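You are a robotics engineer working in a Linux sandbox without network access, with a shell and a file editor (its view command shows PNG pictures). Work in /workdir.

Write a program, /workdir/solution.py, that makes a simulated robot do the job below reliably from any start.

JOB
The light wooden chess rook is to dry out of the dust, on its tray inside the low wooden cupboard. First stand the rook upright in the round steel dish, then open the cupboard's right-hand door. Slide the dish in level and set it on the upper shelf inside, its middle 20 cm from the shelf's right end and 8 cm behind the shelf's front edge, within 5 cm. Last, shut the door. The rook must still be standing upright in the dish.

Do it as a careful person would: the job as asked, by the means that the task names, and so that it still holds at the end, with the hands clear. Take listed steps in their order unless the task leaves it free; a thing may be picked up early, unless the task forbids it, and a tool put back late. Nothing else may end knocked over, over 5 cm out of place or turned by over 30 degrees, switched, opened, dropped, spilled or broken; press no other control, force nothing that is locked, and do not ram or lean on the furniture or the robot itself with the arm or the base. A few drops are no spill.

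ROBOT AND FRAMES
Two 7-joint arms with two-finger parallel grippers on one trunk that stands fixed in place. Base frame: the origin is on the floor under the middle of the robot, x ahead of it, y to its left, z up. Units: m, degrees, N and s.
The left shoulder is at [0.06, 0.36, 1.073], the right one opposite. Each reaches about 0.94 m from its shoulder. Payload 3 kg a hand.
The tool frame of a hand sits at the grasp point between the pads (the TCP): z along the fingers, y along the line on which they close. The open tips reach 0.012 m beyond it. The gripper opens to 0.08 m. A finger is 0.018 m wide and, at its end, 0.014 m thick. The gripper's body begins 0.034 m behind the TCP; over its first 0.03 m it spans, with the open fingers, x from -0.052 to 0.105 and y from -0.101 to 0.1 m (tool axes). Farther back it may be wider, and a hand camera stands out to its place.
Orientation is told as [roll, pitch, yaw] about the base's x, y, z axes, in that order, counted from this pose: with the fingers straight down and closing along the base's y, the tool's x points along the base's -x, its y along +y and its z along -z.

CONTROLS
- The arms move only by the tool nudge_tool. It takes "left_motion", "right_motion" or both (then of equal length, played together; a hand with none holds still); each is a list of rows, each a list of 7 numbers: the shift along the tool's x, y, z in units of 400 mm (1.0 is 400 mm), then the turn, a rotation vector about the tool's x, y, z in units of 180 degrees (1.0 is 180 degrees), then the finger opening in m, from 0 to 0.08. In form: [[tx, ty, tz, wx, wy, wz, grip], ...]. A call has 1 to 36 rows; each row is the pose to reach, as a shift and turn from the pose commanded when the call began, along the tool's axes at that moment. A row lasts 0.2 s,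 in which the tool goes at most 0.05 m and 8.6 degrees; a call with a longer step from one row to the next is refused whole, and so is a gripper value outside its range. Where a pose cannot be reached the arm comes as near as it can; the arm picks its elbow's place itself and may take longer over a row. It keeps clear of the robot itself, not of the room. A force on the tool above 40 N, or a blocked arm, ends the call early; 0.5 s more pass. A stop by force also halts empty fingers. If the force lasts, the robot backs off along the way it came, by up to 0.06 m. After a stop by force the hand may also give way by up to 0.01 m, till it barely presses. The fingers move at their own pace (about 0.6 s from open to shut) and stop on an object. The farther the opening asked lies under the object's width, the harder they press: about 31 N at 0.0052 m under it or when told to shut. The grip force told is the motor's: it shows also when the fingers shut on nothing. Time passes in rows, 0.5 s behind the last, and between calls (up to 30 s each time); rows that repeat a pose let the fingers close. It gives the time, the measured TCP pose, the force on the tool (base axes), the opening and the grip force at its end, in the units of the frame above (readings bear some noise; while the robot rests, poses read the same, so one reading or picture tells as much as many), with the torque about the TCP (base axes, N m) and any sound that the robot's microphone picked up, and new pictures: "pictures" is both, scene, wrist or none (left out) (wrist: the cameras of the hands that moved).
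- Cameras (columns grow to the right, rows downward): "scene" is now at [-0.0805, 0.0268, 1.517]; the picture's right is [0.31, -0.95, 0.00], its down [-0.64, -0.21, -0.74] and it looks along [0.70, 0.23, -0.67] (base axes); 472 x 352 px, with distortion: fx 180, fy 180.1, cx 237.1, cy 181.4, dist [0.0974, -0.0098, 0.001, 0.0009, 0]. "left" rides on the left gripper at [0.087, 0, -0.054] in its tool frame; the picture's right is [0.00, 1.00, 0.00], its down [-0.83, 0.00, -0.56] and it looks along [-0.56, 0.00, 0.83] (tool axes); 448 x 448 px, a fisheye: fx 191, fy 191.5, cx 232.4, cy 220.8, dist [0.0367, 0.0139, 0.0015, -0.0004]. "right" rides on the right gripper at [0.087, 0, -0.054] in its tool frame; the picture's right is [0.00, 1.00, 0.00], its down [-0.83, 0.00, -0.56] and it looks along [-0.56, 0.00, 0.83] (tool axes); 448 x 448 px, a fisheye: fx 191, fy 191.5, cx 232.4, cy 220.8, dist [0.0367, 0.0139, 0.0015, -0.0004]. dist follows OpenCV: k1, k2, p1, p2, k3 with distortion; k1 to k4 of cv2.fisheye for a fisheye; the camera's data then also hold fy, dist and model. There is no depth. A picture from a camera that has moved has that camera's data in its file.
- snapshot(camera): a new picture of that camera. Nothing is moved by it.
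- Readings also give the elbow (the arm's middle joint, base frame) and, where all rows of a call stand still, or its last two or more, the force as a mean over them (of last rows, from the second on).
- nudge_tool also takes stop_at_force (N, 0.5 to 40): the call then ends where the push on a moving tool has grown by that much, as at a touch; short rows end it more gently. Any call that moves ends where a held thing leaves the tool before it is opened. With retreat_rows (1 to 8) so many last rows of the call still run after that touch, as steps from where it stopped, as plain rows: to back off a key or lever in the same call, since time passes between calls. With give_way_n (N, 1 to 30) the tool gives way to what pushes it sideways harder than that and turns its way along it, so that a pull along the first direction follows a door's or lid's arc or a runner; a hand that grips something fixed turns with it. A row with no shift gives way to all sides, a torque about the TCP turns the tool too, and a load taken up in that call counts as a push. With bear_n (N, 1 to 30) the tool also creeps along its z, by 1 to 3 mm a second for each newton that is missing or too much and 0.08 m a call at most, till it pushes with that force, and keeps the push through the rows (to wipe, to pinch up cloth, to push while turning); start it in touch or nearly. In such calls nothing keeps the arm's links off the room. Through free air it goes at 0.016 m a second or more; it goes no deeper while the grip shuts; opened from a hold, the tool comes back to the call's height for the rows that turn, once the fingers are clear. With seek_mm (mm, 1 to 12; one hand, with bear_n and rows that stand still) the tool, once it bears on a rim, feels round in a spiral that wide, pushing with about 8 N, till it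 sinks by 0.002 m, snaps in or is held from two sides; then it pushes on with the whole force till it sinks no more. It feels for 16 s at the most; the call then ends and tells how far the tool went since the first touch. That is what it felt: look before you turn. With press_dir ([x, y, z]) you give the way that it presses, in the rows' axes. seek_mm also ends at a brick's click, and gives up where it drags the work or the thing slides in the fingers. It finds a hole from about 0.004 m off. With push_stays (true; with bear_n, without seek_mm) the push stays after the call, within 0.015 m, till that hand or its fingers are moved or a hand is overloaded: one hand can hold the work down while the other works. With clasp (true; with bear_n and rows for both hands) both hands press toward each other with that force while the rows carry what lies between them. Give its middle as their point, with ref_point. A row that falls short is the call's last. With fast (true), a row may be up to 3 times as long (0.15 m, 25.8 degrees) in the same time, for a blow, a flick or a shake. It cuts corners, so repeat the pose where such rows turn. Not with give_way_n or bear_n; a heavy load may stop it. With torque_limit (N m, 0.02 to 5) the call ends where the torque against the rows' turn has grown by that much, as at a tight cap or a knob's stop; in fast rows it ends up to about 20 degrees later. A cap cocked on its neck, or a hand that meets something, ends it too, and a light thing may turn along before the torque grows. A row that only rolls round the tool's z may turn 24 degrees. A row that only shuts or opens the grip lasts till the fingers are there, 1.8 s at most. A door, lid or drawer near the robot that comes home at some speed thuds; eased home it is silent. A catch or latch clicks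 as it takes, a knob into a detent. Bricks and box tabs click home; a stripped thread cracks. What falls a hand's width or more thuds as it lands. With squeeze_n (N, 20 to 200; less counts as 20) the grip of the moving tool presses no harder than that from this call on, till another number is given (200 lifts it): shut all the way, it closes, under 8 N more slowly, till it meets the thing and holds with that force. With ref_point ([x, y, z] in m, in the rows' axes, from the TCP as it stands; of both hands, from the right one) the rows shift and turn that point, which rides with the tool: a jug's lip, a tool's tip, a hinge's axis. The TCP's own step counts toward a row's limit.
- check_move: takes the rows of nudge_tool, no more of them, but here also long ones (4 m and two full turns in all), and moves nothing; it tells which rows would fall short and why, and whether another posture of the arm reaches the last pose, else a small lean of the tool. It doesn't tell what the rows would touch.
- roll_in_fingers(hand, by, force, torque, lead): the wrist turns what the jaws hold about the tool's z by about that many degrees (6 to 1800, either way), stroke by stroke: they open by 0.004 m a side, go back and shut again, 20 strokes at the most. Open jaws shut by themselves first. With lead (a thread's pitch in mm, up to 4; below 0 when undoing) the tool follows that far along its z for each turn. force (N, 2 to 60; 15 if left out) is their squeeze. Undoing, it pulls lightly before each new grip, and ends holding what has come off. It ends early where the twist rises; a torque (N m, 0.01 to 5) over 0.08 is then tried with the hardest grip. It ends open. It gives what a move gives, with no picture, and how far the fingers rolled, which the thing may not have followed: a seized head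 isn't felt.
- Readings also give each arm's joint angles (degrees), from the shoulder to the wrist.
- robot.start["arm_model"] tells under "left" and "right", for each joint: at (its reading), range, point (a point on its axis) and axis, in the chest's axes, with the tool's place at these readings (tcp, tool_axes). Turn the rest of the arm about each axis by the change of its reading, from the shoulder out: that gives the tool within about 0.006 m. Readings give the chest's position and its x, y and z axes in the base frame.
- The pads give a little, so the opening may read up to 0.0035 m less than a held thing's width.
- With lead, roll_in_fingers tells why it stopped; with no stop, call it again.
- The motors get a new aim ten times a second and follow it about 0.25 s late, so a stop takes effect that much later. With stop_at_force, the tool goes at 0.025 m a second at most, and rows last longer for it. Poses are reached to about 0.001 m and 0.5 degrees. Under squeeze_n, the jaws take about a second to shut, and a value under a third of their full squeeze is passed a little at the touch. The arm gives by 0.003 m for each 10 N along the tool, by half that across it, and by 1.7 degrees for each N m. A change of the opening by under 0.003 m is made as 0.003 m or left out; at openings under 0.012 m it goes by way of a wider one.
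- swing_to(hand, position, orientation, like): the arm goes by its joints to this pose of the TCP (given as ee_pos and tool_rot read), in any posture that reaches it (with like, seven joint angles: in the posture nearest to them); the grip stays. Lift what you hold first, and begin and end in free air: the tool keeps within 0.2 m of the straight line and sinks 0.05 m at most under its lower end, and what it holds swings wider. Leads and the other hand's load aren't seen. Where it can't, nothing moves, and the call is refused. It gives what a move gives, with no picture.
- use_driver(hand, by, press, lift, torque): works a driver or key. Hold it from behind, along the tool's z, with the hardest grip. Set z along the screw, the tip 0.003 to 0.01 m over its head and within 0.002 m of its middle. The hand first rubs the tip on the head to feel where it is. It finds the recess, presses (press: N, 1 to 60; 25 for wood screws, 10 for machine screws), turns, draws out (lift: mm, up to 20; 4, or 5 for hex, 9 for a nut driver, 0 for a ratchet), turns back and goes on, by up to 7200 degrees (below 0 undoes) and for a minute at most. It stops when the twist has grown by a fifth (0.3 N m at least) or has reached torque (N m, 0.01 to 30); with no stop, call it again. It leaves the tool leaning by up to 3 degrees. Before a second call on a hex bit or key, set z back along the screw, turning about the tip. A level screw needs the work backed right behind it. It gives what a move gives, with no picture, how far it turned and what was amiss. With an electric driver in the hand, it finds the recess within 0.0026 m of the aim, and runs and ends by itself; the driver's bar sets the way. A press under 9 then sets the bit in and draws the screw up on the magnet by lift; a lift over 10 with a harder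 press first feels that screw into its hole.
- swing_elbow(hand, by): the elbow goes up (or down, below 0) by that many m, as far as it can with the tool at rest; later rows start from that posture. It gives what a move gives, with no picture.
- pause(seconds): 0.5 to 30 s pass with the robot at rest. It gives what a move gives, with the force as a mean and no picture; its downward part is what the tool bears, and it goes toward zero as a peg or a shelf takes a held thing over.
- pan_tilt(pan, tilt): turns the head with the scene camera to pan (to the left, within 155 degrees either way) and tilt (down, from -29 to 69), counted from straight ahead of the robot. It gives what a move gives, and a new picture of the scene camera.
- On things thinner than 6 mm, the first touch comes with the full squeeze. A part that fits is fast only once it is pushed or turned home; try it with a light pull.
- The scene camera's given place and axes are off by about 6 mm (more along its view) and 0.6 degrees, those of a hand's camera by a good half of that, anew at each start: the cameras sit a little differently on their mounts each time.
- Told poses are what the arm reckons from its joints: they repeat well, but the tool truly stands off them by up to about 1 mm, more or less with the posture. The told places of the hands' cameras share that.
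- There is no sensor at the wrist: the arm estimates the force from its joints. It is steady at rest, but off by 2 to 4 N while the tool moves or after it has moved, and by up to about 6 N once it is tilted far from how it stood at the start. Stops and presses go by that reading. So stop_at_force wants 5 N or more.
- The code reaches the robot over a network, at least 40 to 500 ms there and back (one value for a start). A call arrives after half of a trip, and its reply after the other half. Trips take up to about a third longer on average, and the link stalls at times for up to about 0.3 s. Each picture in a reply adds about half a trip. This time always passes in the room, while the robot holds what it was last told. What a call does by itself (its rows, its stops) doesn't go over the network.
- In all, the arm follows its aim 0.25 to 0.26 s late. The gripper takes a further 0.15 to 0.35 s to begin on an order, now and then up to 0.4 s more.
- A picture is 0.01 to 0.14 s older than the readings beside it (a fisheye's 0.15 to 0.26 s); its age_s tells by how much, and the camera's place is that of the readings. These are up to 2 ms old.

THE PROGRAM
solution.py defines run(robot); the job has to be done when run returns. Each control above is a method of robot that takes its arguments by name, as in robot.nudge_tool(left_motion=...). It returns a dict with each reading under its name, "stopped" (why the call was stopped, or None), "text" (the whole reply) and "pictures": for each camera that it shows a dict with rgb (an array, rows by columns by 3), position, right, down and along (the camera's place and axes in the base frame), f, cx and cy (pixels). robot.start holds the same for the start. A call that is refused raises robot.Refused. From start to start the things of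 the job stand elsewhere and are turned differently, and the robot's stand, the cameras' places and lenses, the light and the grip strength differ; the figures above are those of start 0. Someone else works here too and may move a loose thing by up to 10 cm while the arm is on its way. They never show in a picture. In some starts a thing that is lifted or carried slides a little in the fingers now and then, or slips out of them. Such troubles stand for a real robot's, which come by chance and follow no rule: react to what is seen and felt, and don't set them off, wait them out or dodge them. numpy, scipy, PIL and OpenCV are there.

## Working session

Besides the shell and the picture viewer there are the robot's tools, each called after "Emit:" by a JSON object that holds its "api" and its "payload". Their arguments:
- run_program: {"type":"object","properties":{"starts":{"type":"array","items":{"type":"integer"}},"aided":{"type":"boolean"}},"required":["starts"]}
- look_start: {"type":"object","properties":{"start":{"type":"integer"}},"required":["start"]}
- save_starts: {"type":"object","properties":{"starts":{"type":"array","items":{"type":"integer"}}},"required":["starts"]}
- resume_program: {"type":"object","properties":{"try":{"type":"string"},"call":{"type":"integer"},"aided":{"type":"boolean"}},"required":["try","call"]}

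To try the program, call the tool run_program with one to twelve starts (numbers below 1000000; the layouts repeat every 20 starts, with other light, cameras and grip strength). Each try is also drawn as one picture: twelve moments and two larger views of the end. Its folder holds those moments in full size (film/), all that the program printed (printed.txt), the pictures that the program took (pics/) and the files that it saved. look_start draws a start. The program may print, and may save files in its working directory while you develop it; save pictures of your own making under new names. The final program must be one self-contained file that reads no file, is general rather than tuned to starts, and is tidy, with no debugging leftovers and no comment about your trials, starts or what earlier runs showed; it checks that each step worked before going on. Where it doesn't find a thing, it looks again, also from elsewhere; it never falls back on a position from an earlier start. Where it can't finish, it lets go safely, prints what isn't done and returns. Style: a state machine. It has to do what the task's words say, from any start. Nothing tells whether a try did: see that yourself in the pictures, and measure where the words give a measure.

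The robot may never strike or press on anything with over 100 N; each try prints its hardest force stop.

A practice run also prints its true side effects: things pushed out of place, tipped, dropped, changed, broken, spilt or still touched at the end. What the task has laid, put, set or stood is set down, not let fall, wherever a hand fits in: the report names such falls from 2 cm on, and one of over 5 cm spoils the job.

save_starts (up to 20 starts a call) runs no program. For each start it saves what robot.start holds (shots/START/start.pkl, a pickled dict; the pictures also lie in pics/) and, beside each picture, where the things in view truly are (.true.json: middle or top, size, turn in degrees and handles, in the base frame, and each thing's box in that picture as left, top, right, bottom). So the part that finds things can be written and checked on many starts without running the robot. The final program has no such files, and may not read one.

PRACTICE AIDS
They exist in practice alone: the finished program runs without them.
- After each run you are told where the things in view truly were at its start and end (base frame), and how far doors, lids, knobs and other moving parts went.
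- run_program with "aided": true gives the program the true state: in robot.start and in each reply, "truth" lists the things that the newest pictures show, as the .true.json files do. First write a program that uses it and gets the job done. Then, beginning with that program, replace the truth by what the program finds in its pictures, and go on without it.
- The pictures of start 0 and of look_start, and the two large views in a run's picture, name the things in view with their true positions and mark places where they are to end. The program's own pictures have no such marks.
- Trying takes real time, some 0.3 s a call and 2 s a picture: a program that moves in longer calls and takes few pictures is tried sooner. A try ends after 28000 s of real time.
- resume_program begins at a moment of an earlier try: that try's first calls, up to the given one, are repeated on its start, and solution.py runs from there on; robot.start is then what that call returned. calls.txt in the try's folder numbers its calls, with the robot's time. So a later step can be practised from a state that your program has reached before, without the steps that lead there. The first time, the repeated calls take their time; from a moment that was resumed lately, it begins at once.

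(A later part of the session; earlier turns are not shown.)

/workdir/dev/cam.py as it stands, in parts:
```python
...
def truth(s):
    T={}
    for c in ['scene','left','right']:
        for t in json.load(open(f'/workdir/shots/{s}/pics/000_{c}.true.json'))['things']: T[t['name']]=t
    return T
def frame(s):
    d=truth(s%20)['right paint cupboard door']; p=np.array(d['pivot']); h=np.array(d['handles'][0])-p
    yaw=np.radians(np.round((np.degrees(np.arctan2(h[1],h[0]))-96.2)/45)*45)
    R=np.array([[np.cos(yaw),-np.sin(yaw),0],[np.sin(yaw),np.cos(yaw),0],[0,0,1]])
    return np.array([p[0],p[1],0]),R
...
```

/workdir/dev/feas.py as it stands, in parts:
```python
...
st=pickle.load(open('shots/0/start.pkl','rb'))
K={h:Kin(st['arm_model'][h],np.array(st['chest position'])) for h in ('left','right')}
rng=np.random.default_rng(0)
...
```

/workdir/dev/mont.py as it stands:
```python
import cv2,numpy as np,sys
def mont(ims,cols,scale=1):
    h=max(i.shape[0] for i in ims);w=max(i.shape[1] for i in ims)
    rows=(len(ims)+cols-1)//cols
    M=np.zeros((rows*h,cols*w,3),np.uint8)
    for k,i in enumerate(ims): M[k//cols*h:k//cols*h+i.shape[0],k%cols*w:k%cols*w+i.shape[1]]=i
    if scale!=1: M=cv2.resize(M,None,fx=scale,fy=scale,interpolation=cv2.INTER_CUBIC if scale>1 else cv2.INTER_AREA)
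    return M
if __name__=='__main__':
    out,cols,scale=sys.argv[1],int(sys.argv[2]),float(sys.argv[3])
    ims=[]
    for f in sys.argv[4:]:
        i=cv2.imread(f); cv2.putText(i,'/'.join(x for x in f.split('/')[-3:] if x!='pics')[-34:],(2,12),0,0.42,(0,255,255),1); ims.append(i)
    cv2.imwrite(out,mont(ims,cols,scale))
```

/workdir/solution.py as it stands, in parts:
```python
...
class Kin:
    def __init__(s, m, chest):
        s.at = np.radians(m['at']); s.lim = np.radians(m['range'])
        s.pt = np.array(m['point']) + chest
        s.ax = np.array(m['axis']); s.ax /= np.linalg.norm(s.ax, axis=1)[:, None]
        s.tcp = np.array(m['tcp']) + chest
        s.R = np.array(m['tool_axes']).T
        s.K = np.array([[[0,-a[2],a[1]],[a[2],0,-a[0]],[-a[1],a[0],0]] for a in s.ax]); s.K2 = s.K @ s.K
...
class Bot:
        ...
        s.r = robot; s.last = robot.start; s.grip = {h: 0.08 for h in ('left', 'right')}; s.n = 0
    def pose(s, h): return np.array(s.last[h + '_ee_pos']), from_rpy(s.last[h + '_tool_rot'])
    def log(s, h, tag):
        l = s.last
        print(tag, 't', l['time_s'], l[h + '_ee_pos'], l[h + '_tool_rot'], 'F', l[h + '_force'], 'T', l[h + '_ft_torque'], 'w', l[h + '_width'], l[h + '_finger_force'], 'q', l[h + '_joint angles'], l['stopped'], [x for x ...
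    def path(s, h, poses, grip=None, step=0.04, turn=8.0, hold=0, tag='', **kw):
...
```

```bash
cd /workdir
mkdir -p src; cat > src/a_head.py <<'E'
"""Stand the rook in the dish, put the dish on the cupboard's upper shelf and shut the door.

Poses are 4 x 4 matrices. The job is laid out in the cupboard's frame, which is found in the
pictures: its origin lies on the floor under the right-hand door's hinge, x points into the
cupboard, y to the left along its front and z up. Lengths are in m and angles in degrees.
"""
from collections import namedtuple
from itertools import product

import cv2
import numpy as np
from scipy import ndimage
from scipy.optimize import minimize
from scipy.spatial import cKDTree
from scipy.spatial.transform import Rotation

# The cupboard's build.
WIDTH, DEPTH, TOP = 0.797, 0.41, 0.80
BOARD, PLINTH = 0.018, 0.08
SEAM_X, SEAM_Y = 0.019, 0.3985
HANDLE = np.array([-0.038, 0.352, 0.72])
HANDLE_BAR = 0.012
SHELF, SHELF_FRONT, SHELF_RIGHT = 0.449, 0.035, 0.02

# The dish, and the rook's outline as radius over height.
DISH_RADIUS, DISH_HEIGHT, DISH_FLARE = 0.0585, 0.034, 22.0
DISH_FLOOR, DISH_FLOOR_RADIUS = 0.014, 0.049
ROOK_OUTLINE = np.array([(0.0, 0.015), (0.005, 0.0155), (0.011, 0.013), (0.016, 0.009),
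                         (0.038, 0.0085), (0.041, 0.012), (0.056, 0.0122)])
ROOK_HEIGHT, ROOK_HEAD, ROOK_NECK = 0.056, 0.047, 0.028
ROOK_LYING_HEIGHT, ROOK_LYING_TILT = 0.0138, 93.5

# The job.
GOAL = np.array([SHELF_FRONT + 0.08, SHELF_RIGHT + 0.20, SHELF])
DOOR_OPEN = 92.0
WIDE = 0.08
UP = np.array([0.0, 0.0, 1.0])


class Trouble(Exception):
    """A step did not go as it should."""


# ---------------------------------------------------------------- geometry

DOWNWARD = np.diag([-1.0, 1.0, -1.0, 1.0])


def shift(offset):
    pose = np.eye(4)
    pose[:3, 3] = offset
    return pose


def turn(axis, angle):
    i, j = {"x": (1, 2), "y": (2, 0), "z": (0, 1)}[axis]
    pose = np.eye(4)
    pose[i, i] = pose[j, j] = np.cos(np.radians(angle))
    pose[j, i] = np.sin(np.radians(angle))
    pose[i, j] = -pose[j, i]
    return pose


def tool(place, heading, lean=0.0, spin=0.0):
    """Fingers down at a place, leaning toward a heading, then spun about their own length."""
    return shift(place) @ turn("z", heading) @ turn("y", -lean) @ DOWNWARD @ turn("z", spin)


def raised(pose, height):
    return shift(height * UP) @ pose


def backed(pose, distance):
    return pose @ shift(-distance * UP)


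def out_of(frame, points):
    return points @ frame[:3, :3].T + frame[:3, 3]


def into(frame, points):
    return (points - frame[:3, 3]) @ frame[:3, :3]


def bearing(angle):
    angle = np.radians(angle)
    return np.stack([np.cos(angle), np.sin(angle), np.zeros_like(angle)], axis=-1)


def heading_of(vector):
    return np.degrees(np.arctan2(vector[1], vector[0]))


def level_distance(a, b):
    return np.linalg.norm((a - b)[..., :2], axis=-1)


def lattice(*axes):
    return np.stack(np.meshgrid(*axes, indexing="ij"), axis=-1)


def turn_between(a, b):
    """The rotation vector (radians, in a's axes) that takes pose a to pose b."""
    return Rotation.from_matrix(a[..., :3, :3].swapaxes(-1, -2) @ b[..., :3, :3]).as_rotvec()


def apart(a, b):
    return np.linalg.norm(a[:3, 3] - b[:3, 3]), np.degrees(np.linalg.norm(turn_between(a, b)))


def blend(a, b, share):
    pose = a + share * (b - a)
    pose[..., :3, :3] = a[..., :3, :3] @ Rotation.from_rotvec(share * turn_between(a, b)).as_matrix()
    return pose


def box_distance(points, box):
    beyond = np.maximum(np.subtract(box[0], points), np.subtract(points, box[1]))
    return np.linalg.norm(np.maximum(beyond, 0), axis=-1) + np.minimum(beyond.max(axis=-1), 0)


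def box_hit(origin, rays, box):
    """Which rays from an origin pass through a box."""
    near, far = 0.0, np.inf
    for i in range(3):
        a, b = ((side[i] - origin[i]) / (rays[..., i] + 1e-12) for side in box)
        near, far = np.maximum(near, np.minimum(a, b)), np.minimum(far, np.maximum(a, b))
    return near < far


E
cat > src/b_motion.py <<'E'
# ---------------------------------------------------------------- the room and the arms

CUPBOARD = ((0, 0, PLINTH), (DEPTH, WIDTH, TOP))
DOOR = ((0, 0, PLINTH), (BOARD, SEAM_Y, TOP))
DOOR_BAR = ((-0.044, 0.346, 0.585), (0, 0.358, 0.755))
FURNITURE = [
    ((SEAM_X, 0, TOP - BOARD), (DEPTH, WIDTH, TOP)),    # top
    ((SEAM_X, 0, 0), (DEPTH, BOARD, TOP)),              # right side
    ((SHELF_FRONT, 0, 0), (DEPTH, WIDTH, SHELF)),       # shelf and all below it
    ((0, SEAM_Y, 0), (DEPTH, WIDTH, TOP)),              # left half
    ((-0.044, 0.439, 0.585), (0, 0.451, 0.755)),        # left handle
    ((DEPTH, -2, 0), (2, 2, 3)),                        # wall behind
    ((-2, WIDTH + 0.24, 0), (2, 2, 3)),                 # wall on the left
    ((-0.46, -2, TOP - 0.05), (2, -0.15, TOP)),         # top of the bench on the right
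    ((-0.46, -2, 0), (2, -0.24, TOP)),                  # its frame
    ((-0.02, -2, 0), (2, -0.17, TOP + 0.1)),            # room for what lies on it
    ((0.2, -2, 0), (2, -0.15, TOP + 0.4)),              # and for what stands at its back
]
TRUNK = [((-0.2, -0.48, 0.70), (0.18, 0.48, 0.74)), ((-0.1, -0.1, 0), (0.1, 0.1, 0.74)),
         ((-0.16, -0.06, 0.74), (-0.05, 0.06, 1.58))]

# Balls (x, y, z, radius; tool axes) that fill the hand, and the radii of those along the arm.
HAND_BALLS = np.array(
    [(0, y, z, 0.021) for y in (-0.082, -0.05, -0.017, 0.017, 0.05, 0.082) for z in (-0.053, -0.088)]
    + [(-0.042, y, z, 0.013) for y in (-0.009, 0.009) for z in (-0.055, -0.07)]
    + [(0.092, 0, -0.064, 0.021), (0.055, 0, -0.08, 0.01), (0, 0.065, -0.135, 0.028),
       (0, -0.07, -0.11, 0.018), (0, 0, -0.14, 0.048)])
ARM_RADII = np.array([0.09, 0.07, 0.065, 0.065, 0.065, 0.065, 0.06, 0.06, 0.06, 0.058,
                      0.048, 0.036, 0.038, 0.05, 0.052, 0.05, 0.044])
RADII = np.concatenate([ARM_RADII, HAND_BALLS[:, 3], [0.008, 0.012] * 2])
ROOT, LINKS, FORE = slice(0, 4), slice(4, len(ARM_RADII)), slice(13, None)
HAND, FINGERS = slice(len(ARM_RADII), -4), slice(-4, None)
FOLDED = np.array([0.0, -30.0, 0.0, 130.0, 0.0, 80.0, 0.0])

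Route = namedtuple("Route", "poses opening cost", defaults=(WIDE, 0.0))
Plan = namedtuple("Plan", "arm joints poses opening cost crowded")


def shortfall(have, want):
    return (np.maximum(want - have, 0) / want) ** 2


class Room:
    """Where the cupboard stands, how far its door is open and what stands about on it."""

    def __init__(self, frame):
        self.frame = frame
        self.door = 0.0
        self.things = cKDTree(np.zeros((0, 3)))

    def furniture_gap(self, balls, door=None):
        inside = into(self.frame, balls)
        on_door = into(turn("z", self.door if door is None else door), inside)
        gaps = [box_distance(inside, box) for box in FURNITURE]
        gaps += [box_distance(on_door, box) for box in (DOOR, DOOR_BAR)]
        return np.min(gaps, axis=0) - RADII

    def things_gap(self, balls):
        distance = self.things.query(into(self.frame, balls), distance_upper_bound=0.1)[0]
        return np.minimum(distance - RADII, 0.1)


class Arm:
    """One arm: its kinematics, for many postures at once, and its moves."""

    def __init__(self, body, name):
        self.body, self.name = body, name
        start = body.robot.start
        model = start["arm_model"][name]
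        chest = shift(start["chest position"])
        chest[:3, :3] = np.transpose(start["chest axes"])
        self.rest = np.array(model["at"])
        self.low, self.high = np.transpose(model["range"])
        self.points = out_of(chest, np.array(model["point"]))
        self.axes = np.array(model["axis"]) @ chest[:3, :3].T
        self.axes /= np.linalg.norm(self.axes, axis=1, keepdims=True)
        self.skews = np.cross(np.eye(3), self.axes[:, None])
        self.tool = shift(model["tcp"])
        self.tool[:3, :3] = Rotation.from_matrix(np.transpose(model["tool_axes"])).as_matrix()
        self.tool = chest @ self.tool
        self.aim = self.pose
        self.opening = WIDE

    def read(self, what):
        return np.array(self.body.reading[f"{self.name}_{what}"])

    @property
    def joints(self):
        return self.read("joint angles")

    @property
    def pose(self):
        pose = shift(self.read("ee_pos"))
        pose[:3, :3] = Rotation.from_euler("xyz", self.read("tool_rot"), degrees=True).as_matrix()
        return pose @ DOWNWARD

    def forward(self, joints):
        """The tool's poses, and each joint's point and axis, for rows of joint angles."""
        angles = np.radians(joints - self.rest)[..., None, None]
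        moved = np.tile(np.eye(4), (len(joints), 1, 1))
        rotation, offset = moved[:, :3, :3], moved[:, :3, 3]
        points, axes = np.empty((2, len(joints), 7, 3))
        for i, skew in enumerate(self.skews):
            points[:, i] = rotation @ self.points[i] + offset
            axes[:, i] = rotation @ self.axes[i]
            rotation[:] = rotation @ (np.eye(3) + np.sin(angles[:, i]) * skew
                                      + (1 - np.cos(angles[:, i])) * (skew @ skew))
            offset[:] = points[:, i] - rotation @ self.points[i]
        return moved @ self.tool, points, axes

    def inverse(self, goals, joints, rounds):
        """Joint angles near the given ones that reach the goals, and which of them do."""
        for _ in range(rounds):
            poses, points, axes = self.forward(joints)
            twist = (poses[:, :3, :3] @ turn_between(poses, goals)[..., None])[..., 0]
            error = np.hstack([(goals - poses)[:, :3, 3], 0.3 * twist])
            effect = np.concatenate([np.cross(axes, poses[:, None, :3, 3] - points), 0.3 * axes], 2)
            damped = effect.swapaxes(1, 2) @ effect + 2e-4 * np.eye(6)
            step = np.degrees(effect @ np.linalg.solve(damped, error[..., None]))[..., 0]
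            step /= np.maximum(1, np.abs(step).max(axis=1, keepdims=True) / 25)
            joints = np.clip(joints + step, self.low + 4, self.high - 4)
        return joints, np.linalg.norm(error, axis=1) < 0.002

    def balls(self, joints, opening):
        """The middles of the balls that fill arm, hand and fingers, in the order of RADII."""
        poses, points, axes = self.forward(joints)
        shoulder, upper, elbow, wrist = (points[:, i] for i in (0, 2, 3, 4))
        fore = axes[:, 4] * np.sign(np.sum(axes[:, 4] * (wrist - elbow), axis=1, keepdims=True))
        side, tcp, along = axes[:, 5], poses[:, :3, 3], poses[:, :3, 2]
        links = [shoulder - 0.26 * UP, shoulder - 0.14 * UP,
                 shoulder - 0.065 * axes[:, 1], shoulder + 0.065 * axes[:, 1],
                 0.6 * shoulder + 0.4 * upper, 0.28 * shoulder + 0.72 * upper,
                 elbow - 0.055 * axes[:, 3], elbow + 0.055 * axes[:, 3],
                 wrist - 0.3 * fore, wrist - 0.23 * fore, wrist - 0.17 * fore + 0.045 * side,
                 wrist - 0.115 * fore + 0.08 * side, wrist - 0.06 * fore + 0.088 * side,
                 wrist + 0.08 * side, wrist + 0.01 * side, tcp - 0.2 * along, tcp - 0.265 * along]
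        hand = tcp[:, None] + HAND_BALLS[:, :3] @ poses[:, :3, :3].swapaxes(1, 2)
        half = np.reshape(opening, (-1, 1)) / 2
        fingers = [tcp + sign * (half + out) * poses[:, :3, 1] + ahead * along
                   for sign in (-1, 1) for out, ahead in ((0.007, 0.004), (0.013, -0.018))]
        return np.concatenate([np.stack(links, 1), hand, np.stack(fingers, 1)], axis=1)

    def seeds(self, goals):
        """Some postures for each goal from which to look for one that reaches it."""
        toward = goals[:, :2, 3] - self.points[0, :2]
        facing = heading_of(toward.T) * np.sign(self.axes[0, 2])
        found = [np.tile(self.joints, (len(goals), 1))]
        for elbow, wrist in ((0, 0), (-45, 0), (45, 0), (0, -110), (0, 110)):
            joints = np.tile([-0.8 * elbow, 35.0, elbow, 120, wrist, 45, -45], (len(goals), 1))
            joints[:, 0] += facing
            poses, _, axes = self.forward(joints)
            aside, ahead = (np.sum(goals[:, :3, 0] * poses[:, :3, i], axis=1) for i in (1, 0))
            joints[:, 6] += heading_of((ahead, aside)) * np.sum(axes[:, 6] * poses[:, :3, 2], axis=1)
            found.append(joints)
        return np.concatenate(found)

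    def play(self, poses, **options):
        """Run one row for each pose (base frame). Tells why it stopped, or None."""
        for first in range(0, len(poses), 36):
            part = poses[first:first + 36]
            rows = [np.r_[into(self.aim, pose[:3, 3]) / 0.4, turn_between(self.aim, pose) / np.pi,
                          self.opening].tolist() for pose in part]
            self.body.reading = self.body.robot.nudge_tool(**{f"{self.name}_motion": rows}, **options)
            stopped = self.body.reading["stopped"]
            distance, angle = apart(self.pose, part[-1])
            if stopped or distance > 0.015 or angle > 5:
                self.aim = self.pose
                return stopped or "the arm fell short"
            self.aim = part[-1]
        return None

    def move(self, *poses, pace=0.045, **options):
        """Go through poses (cupboard frame) by straight legs, each eased in and out."""
        rows = [self.aim]
        for pose in poses:
            start, end = rows[-1], self.body.room.frame @ pose
            distance, angle = apart(start, end)
            count = max(2, int(np.ceil(np.pi / 2 * max(distance / pace, angle / 8.4))))
            rows += [blend(start, end, (1 - np.cos(np.pi * (i + 1) / count)) / 2) for i in range(count)]
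        return self.play(rows[1:], **options)

    def feel(self, pose, force=10, pace=0.004):
        """Creep to a pose (cupboard frame) and stop at a touch."""
        end = self.body.room.frame @ pose
        distance, angle = apart(self.aim, end)
        count = max(1, int(np.ceil(max(distance / pace, angle / 4))))
        return self.play([blend(self.aim, end, (i + 1) / count) for i in range(count)],
                         stop_at_force=force)

    def set_fingers(self, opening, **options):
        self.opening = float(opening)
        self.play([self.aim] * 2, **options)
        return float(self.read("width"))

    def swing(self, joints):
        """Go straight to these joint angles, in pieces short enough to keep to that way."""
        start = self.joints
        count = max(1, int(np.ceil(np.abs(joints - start)[:6].max() / 50)))
        for between in np.linspace(start, joints, count + 1)[1:]:
            pose = self.forward(between[None])[0][0]
            angles = Rotation.from_matrix((pose @ DOWNWARD)[:3, :3]).as_euler("xyz", degrees=True)
            self.body.reading = self.body.robot.swing_to(
                hand=self.name, position=pose[:3, 3].tolist(), orientation=angles.tolist(),
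                like=between.tolist())
            if self.body.reading["stopped"]:
                self.aim = self.pose
                raise Trouble(f"the {self.name} arm was stopped on its way")
            self.aim = pose

    @property
    def here(self):
        """The commanded pose in the cupboard's frame."""
        return np.linalg.inv(self.body.room.frame) @ self.aim


class Body:
    """Both arms: picks the arm, route and posture for a step and brings the arm there."""

    def __init__(self, robot):
        self.robot, self.reading = robot, robot.start
        self.room = None
        self.arms = [Arm(self, "left"), Arm(self, "right")]
        self.random = np.random.default_rng(0)

    def other(self, arm):
        return self.arms[arm is self.arms[0]]

    def gaps(self, balls, door=None):
        """Each ball's distance from the furniture, the trunk and its own arm's root."""
        gap = self.room.furniture_gap(balls, door)
        for box in TRUNK:
            gap = np.minimum(gap, box_distance(balls, box) - RADII)
        to_root = np.linalg.norm(balls[:, FORE, None] - balls[:, None, ROOT], axis=-1) - RADII[ROOT]
        gap[:, FORE] = np.minimum(gap[:, FORE], to_root.min(axis=2) - RADII[FORE])
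        return gap

    def rate(self, arm, routes, doors):
        """Follow all routes in the arm's model; the best plan for that arm, or None."""
        keys = self.room.frame @ np.array([route.poses for route in routes])
        joints = arm.seeds(keys[:, 0])
        which = np.arange(len(joints)) % len(routes)
        first, fine = arm.inverse(keys[which, 0], joints, 30)
        which, first, joints = which[fine], first[fine], first[fine]
        openings = np.array([route.opening for route in routes])
        least = np.full((len(which), 5), np.inf)
        stops = [(0, 0, 0.0)]
        for leg in range(1, keys.shape[1]):
            a, b = keys[:, leg - 1], keys[:, leg]
            size = max(np.linalg.norm((a - b)[:, :3, 3], axis=1).max() / 0.05,
                       np.linalg.norm(turn_between(a, b), axis=1).max() / 0.25)
            stops += [(leg - 1, leg, share) for share in np.linspace(0, 1, int(size) + 2)[1:]]
        for a, b, share in stops:
            if not len(which):
                return None
            before = joints
            joints, fine = arm.inverse(blend(keys[which, a], keys[which, b], share), joints, 5)
            balls = arm.balls(joints, openings[which])
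            gap = self.gaps(balls, doors and doors[a] + share * (doors[b] - doors[a]))
            slack = np.minimum(joints - arm.low, arm.high - joints)
            slack[:, 3] = np.minimum(slack[:, 3], joints[:, 3] - 30)    # an elbow nearly straight
            least = np.minimum(least, np.stack(
                [gap[:, LINKS].min(1), gap[:, HAND].min(1), self.room.things_gap(balls).min(1),
                 slack.min(1), 45 - np.abs(joints - before).max(1)], axis=1))
            fine &= (least[:, 0] > 0.008) & (least[:, 1] > 0.002) & (least[:, 3:] > 0).all(axis=1)
            which, first, joints, least = which[fine], first[fine], joints[fine], least[fine]
        if not len(which):
            return None
        cost = shortfall(least, np.array([0.05, 0.02, 0.02, 30, 30])) @ [2, 1, 2, 2, 1]
        cost += np.array([route.cost for route in routes])[which]
        cost += np.abs(first - arm.joints).mean(axis=1) / 200 + np.abs(first[:, 2]) / 400
        best = cost.argmin()
        route = routes[which[best]]
        return Plan(arm, first[best], route.poses, route.opening, cost[best], least[best, 2] < 0)

    def plan(self, routes, doors=None, arms=None):
        """The best of the routes; doors gives the door's angle at each pose, if it moves."""
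        plans = [self.rate(arm, routes, doors) for arm in arms or self.arms] if routes else []
        return min(filter(None, plans), key=lambda plan: plan.cost, default=None)

    def free(self, arm, joints):
        """How far these postures keep from everything, the other arm included."""
        balls = arm.balls(joints, arm.opening)
        other = self.other(arm)
        others = other.balls(other.joints[None], other.opening)[0]
        to_other = np.min([np.linalg.norm(balls - ball, axis=-1) - radius
                           for ball, radius in zip(others, RADII)], axis=0) - RADII - 0.02
        gap = np.minimum.reduce([self.gaps(balls), self.room.things_gap(balls), to_other])
        return gap[:, LINKS.start:].min(axis=1)

    def travel(self, arm, goal):
        """Swing an empty hand to a posture, by way of another one if something is in the way."""
        start = arm.joints
        share = np.linspace(0, 1, 16)[:, None]
        at_start, at_goal = self.free(arm, np.array([start, goal])) - 0.002
        wanted = np.minimum(0.03, np.r_[at_start + 0.03 * share[:, 0], at_goal + 0.03 * share[::-1, 0]])
        middle = (start + goal) / 2
        for spread in np.linspace(0, 1, 300):
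            via = middle + spread * (self.random.uniform() * (FOLDED - middle) + self.random.normal(0, 20, 7))
            via = np.clip(via, arm.low + 8, arm.high - 8) if spread else middle
            way = np.vstack([start + share * (via - start), via + share * (goal - via)])
            if np.all(self.free(arm, way) >= wanted):
                if spread:
                    arm.swing(via)
                arm.swing(goal)
                return
        raise Trouble(f"the {arm.name} arm has no clear way")

    def park(self, arm):
        """Fold an arm up, turned as far outward as the room lets it."""
        postures = FOLDED - np.outer([50, 35, 20, 5], np.eye(7)[0])
        gap = self.room.furniture_gap(arm.balls(postures, WIDE))[:, LINKS.start:].min(axis=1)
        posture = postures[np.minimum(gap, 0.06).argmax()]
        if np.abs(arm.joints - posture).max() > 10:
            self.travel(arm, posture)

    def begin(self, plan):
        """Clear the other arm away and bring the plan's arm to its first pose."""
        if plan is None:
            raise Trouble("neither arm can make the move")
        self.park(self.other(plan.arm))
        self.travel(plan.arm, plan.joints)
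        if plan.arm.opening != plan.opening:
            plan.arm.set_fingers(plan.opening)
        return plan.arm


E
cat > dev/feas2.py <<'E'
import sys,pickle,time
exec(open('/workdir/src/a_head.py').read()+open('/workdir/src/b_motion.py').read())
np.set_printoptions(precision=3,suppress=True,linewidth=160)
class R: start=pickle.load(open('/workdir/shots/0/start.pkl','rb'))
b=Body(R)
LAY=[((.726,.198),45),((.761,.162),45),((.726,.056),45),((.655,.056),45),((.726,.127),45),((.797,.339),45),((.761,.092),45),((.655,.127),45),((.603,-.424),0)]
def door_routes(a0,a1):
    angles=np.linspace(a0,a1,9); out=[];tags=[]
    for (lean,spin),f0,f1 in product([(28,0),(40,0),(55,0),(62,180),(75,180)],range(-45,46,15),range(-45,46,15)):
        if abs(f0-f1)>75: continue
        arc=[turn('z',a)@tool(HANDLE,f,lean,spin) for a,f in zip(angles,np.linspace(f0,f1,9))]
        out.append(Route([backed(arc[0],.04),*arc,backed(arc[-1],.04)],0.04,abs(f0-f1)/150)); tags.append((lean,spin,f0,f1))
    return out,[a0,*angles,a1],tags
def rim(c,h,spin,lam): return tool(c+0.0275*UP-0.055*bearing(h),h,22,spin)@turn('y',lam)
def dish_routes(c):
    out=[];tags=[]
    for h0,h1,spin,lam in product(range(-60,61,20),range(-60,61,15),(90,-90),(-20,0,20)):
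        g=rim(c,h0,spin,lam); e=rim(GOAL,h1,spin,lam)
        out.append(Route([backed(g,.06),g,raised(g,.02),rim(np.array([-.085,.22,.82]),h1,spin,lam),rim(np.array([-.085,.22,.66]),h1,spin,lam),rim(np.array([-.04,.22,.475]),h1,spin,lam),raised(e,.02),e,backed(e,.04)],0.03,abs(lam)/60+abs(h0-h1)/300)); tags.append((h0,h1,spin,lam))
    return out,None,tags
if __name__=='__main__':
  for piv,yaw in LAY:
    b.room=Room(shift([*piv,0])@turn('z',yaw)); print('==',piv,yaw)
    for name,(routes,doors,tags) in [('door',door_routes(0,92)),('dish',dish_routes(np.array([.14,.28,.8])))]:
        b.room.door=92
        for arm in b.arms:
            t=time.time(); p=b.rate(arm,routes,doors)
            print(' ',name,arm.name,'%.1fs'%(time.time()-t),p and ([tg for tg,r in zip(tags,routes) if r.poses is p.poses][0],round(float(p.cost),2),p.joints.round()))
E
python3 dev/feas2.py
```

```text
== (0.726, 0.198) 45
  door left 0.5s None
  door right 0.3s None
  dish left 2.9s ((0, 0, 90, 0), 1.79, array([ 65.,  30., -63., 142.,  43.,  13., -78.]))
  dish right 0.2s None
== (0.761, 0.162) 45
  door left 0.5s None
  door right 0.5s None
  dish left 3.3s ((0, 0, 90, 0), 1.83, array([ 63.,  32., -60., 136.,  36.,  16., -68.]))
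  dish right 0.3s None
== (0.726, 0.056) 45
  door left 0.6s None
  door right 0.5s None
  dish left 3.6s ((0, 0, 90, 0), 2.47, array([ 83.,  32., -67., 141.,  31.,  18., -52.]))
  dish right 1.9s None
== (0.655, 0.056) 45
  door left 0.5s None
  door right 0.5s None
  dish left 3.3s ((-60, -15, -90, 0), 2.53, array([ 24.,   0., -16., 157.,  69.,   3.,  14.]))
  dish right 2.8s None
== (0.726, 0.127) 45
  door left 0.6s None
  door right 0.6s None
  dish left 3.8s ((0, 0, 90, 0), 1.69, array([ 76.,  32., -66., 142.,  39.,  15., -66.]))
  dish right 0.3s None
== (0.797, 0.339) 45
  door left 0.5s None
  door right 0.2s None
  dish left 3.7s ((-40, 0, 90, 0), 2.01, array([ -37.,   23.,   12.,  126.,   16.,   12., -127.]))
  dish right 0.3s None
== (0.761, 0.092) 45
  door left 0.6s None
  door right 0.6s None
  dish left 3.7s ((-60, -15, 90, 0), 1.94, array([   9.,   12.,   -9.,  140.,   52.,   10., -155.]))
  dish right 0.4s None
== (0.655, 0.127) 45
  door left 0.6s None
  door right 0.5s None
  dish left 3.4s ((20, 30, 90, 0), 2.4, array([ 89.,  29., -77., 149.,  19.,  21., -28.]))
  dish right 1.0s None
== (0.603, -0.424) 0
  door left 0.5s None
  door right 0.4s None
  dish left 2.4s None
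  dish right 3.8s ((0, 0, -90, 20), 1.4, array([ 27.,  30.,  -1., 110., -45.,  39., -25.]))
```

```bash
cd /workdir && ls -la . dev src runs | head -100
```

```text
.:
total 44
drwxr-xr-x  8 agent agent 4096 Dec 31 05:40 .
drwxr-xr-x 22 root  root  4096 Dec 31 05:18 ..
drwxr-xr-x  2 agent agent 4096 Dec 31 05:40 dev
drwxr-xr-x  2 agent agent 4096 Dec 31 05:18 pics
drwxr-xr-x 27 agent agent 4096 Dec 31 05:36 runs
drwxr-xr-x 22 agent agent 4096 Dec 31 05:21 shots
-rw-r--r--  1 agent agent 5461 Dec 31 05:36 solution.py
drwxr-xr-x  2 agent agent 4096 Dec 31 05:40 src
drwxr-xr-x  3 agent agent 4096 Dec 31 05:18 start0

dev:
total 4228
drwxr-xr-x 2 agent agent    4096 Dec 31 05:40 .
drwxr-xr-x 8 agent agent    4096 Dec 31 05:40 ..
-rw-r--r-- 1 agent agent    2476 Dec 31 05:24 cam.py
-rw-r--r-- 1 agent agent    1140 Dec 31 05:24 e1.py
-rw-r--r-- 1 agent agent    1561 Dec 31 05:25 e2.py
-rw-r--r-- 1 agent agent     522 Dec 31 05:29 e3.py
-rw-r--r-- 1 agent agent    2698 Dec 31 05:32 e4.py
-rw-r--r-- 1 agent agent    1484 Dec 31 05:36 e5.py
-rw-r--r-- 1 agent agent    1168 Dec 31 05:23 feas.py
-rw-r--r-- 1 agent agent    1958 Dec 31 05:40 feas2.py
-rw-r--r-- 1 agent agent    3977 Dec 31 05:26 lib0.py
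-rw-r--r-- 1 agent agent 2030633 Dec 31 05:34 m1.png
-rw-r--r-- 1 agent agent 2241202 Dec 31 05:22 m2.png
-rw-r--r-- 1 agent agent     736 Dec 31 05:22 mont.py
-rw-r--r-- 1 agent agent    1124 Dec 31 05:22 tab.py

runs:
total 108
drwxr-xr-x 27 agent agent 4096 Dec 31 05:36 .
drwxr-xr-x  8 agent agent 4096 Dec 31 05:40 ..
drwxr-xr-x  3 agent agent 4096 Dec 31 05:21 002_start0
drwxr-xr-x  4 agent agent 4096 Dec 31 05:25 003_start0
drwxr-xr-x  4 agent agent 4096 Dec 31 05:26 004_start2
drwxr-xr-x  4 agent agent 4096 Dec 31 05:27 005_start2
drwxr-xr-x  4 agent agent 4096 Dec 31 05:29 006_start8
drwxr-xr-x  4 agent agent 4096 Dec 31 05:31 007_start0
drwxr-xr-x  4 agent agent 4096 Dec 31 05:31 007_start2
drwxr-xr-x  4 agent agent 4096 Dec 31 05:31 007_start5
drwxr-xr-x  4 agent agent 4096 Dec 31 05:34 008_start0
drwxr-xr-x  4 agent agent 4096 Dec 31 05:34 008_start5
drwxr-xr-x  4 agent agent 4096 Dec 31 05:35 009_start10
drwxr-xr-x  4 agent agent 4096 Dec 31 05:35 009_start5
drwxr-xr-x  4 agent agent 4096 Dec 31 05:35 009_start6
drwxr-xr-x  4 agent agent 4096 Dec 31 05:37 010_start106
drwxr-xr-x  4 agent agent 4096 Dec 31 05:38 010_start126
drwxr-xr-x  4 agent agent 4096 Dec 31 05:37 010_start146
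drwxr-xr-x  4 agent agent 4096 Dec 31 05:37 010_start166
drwxr-xr-x  4 agent agent 4096 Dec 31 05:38 010_start26
drwxr-xr-x  4 agent agent 4096 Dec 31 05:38 010_start28
drwxr-xr-x  4 agent agent 4096 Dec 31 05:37 010_start46
drwxr-xr-x  4 agent agent 4096 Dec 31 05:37 010_start48
drwxr-xr-x  4 agent agent 4096 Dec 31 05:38 010_start66
drwxr-xr-x  4 agent agent 4096 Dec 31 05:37 010_start68
drwxr-xr-x  4 agent agent 4096 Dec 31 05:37 010_start86
drwxr-xr-x  4 agent agent 4096 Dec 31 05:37 010_start88

src:
total 32
drwxr-xr-x 2 agent agent  4096 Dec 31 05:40 .
drwxr-xr-x 8 agent agent  4096 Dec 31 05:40 ..
-rw-r--r-- 1 agent agent  3886 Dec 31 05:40 a_head.py
-rw-r--r-- 1 agent agent 17010 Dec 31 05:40 b_motion.py
```

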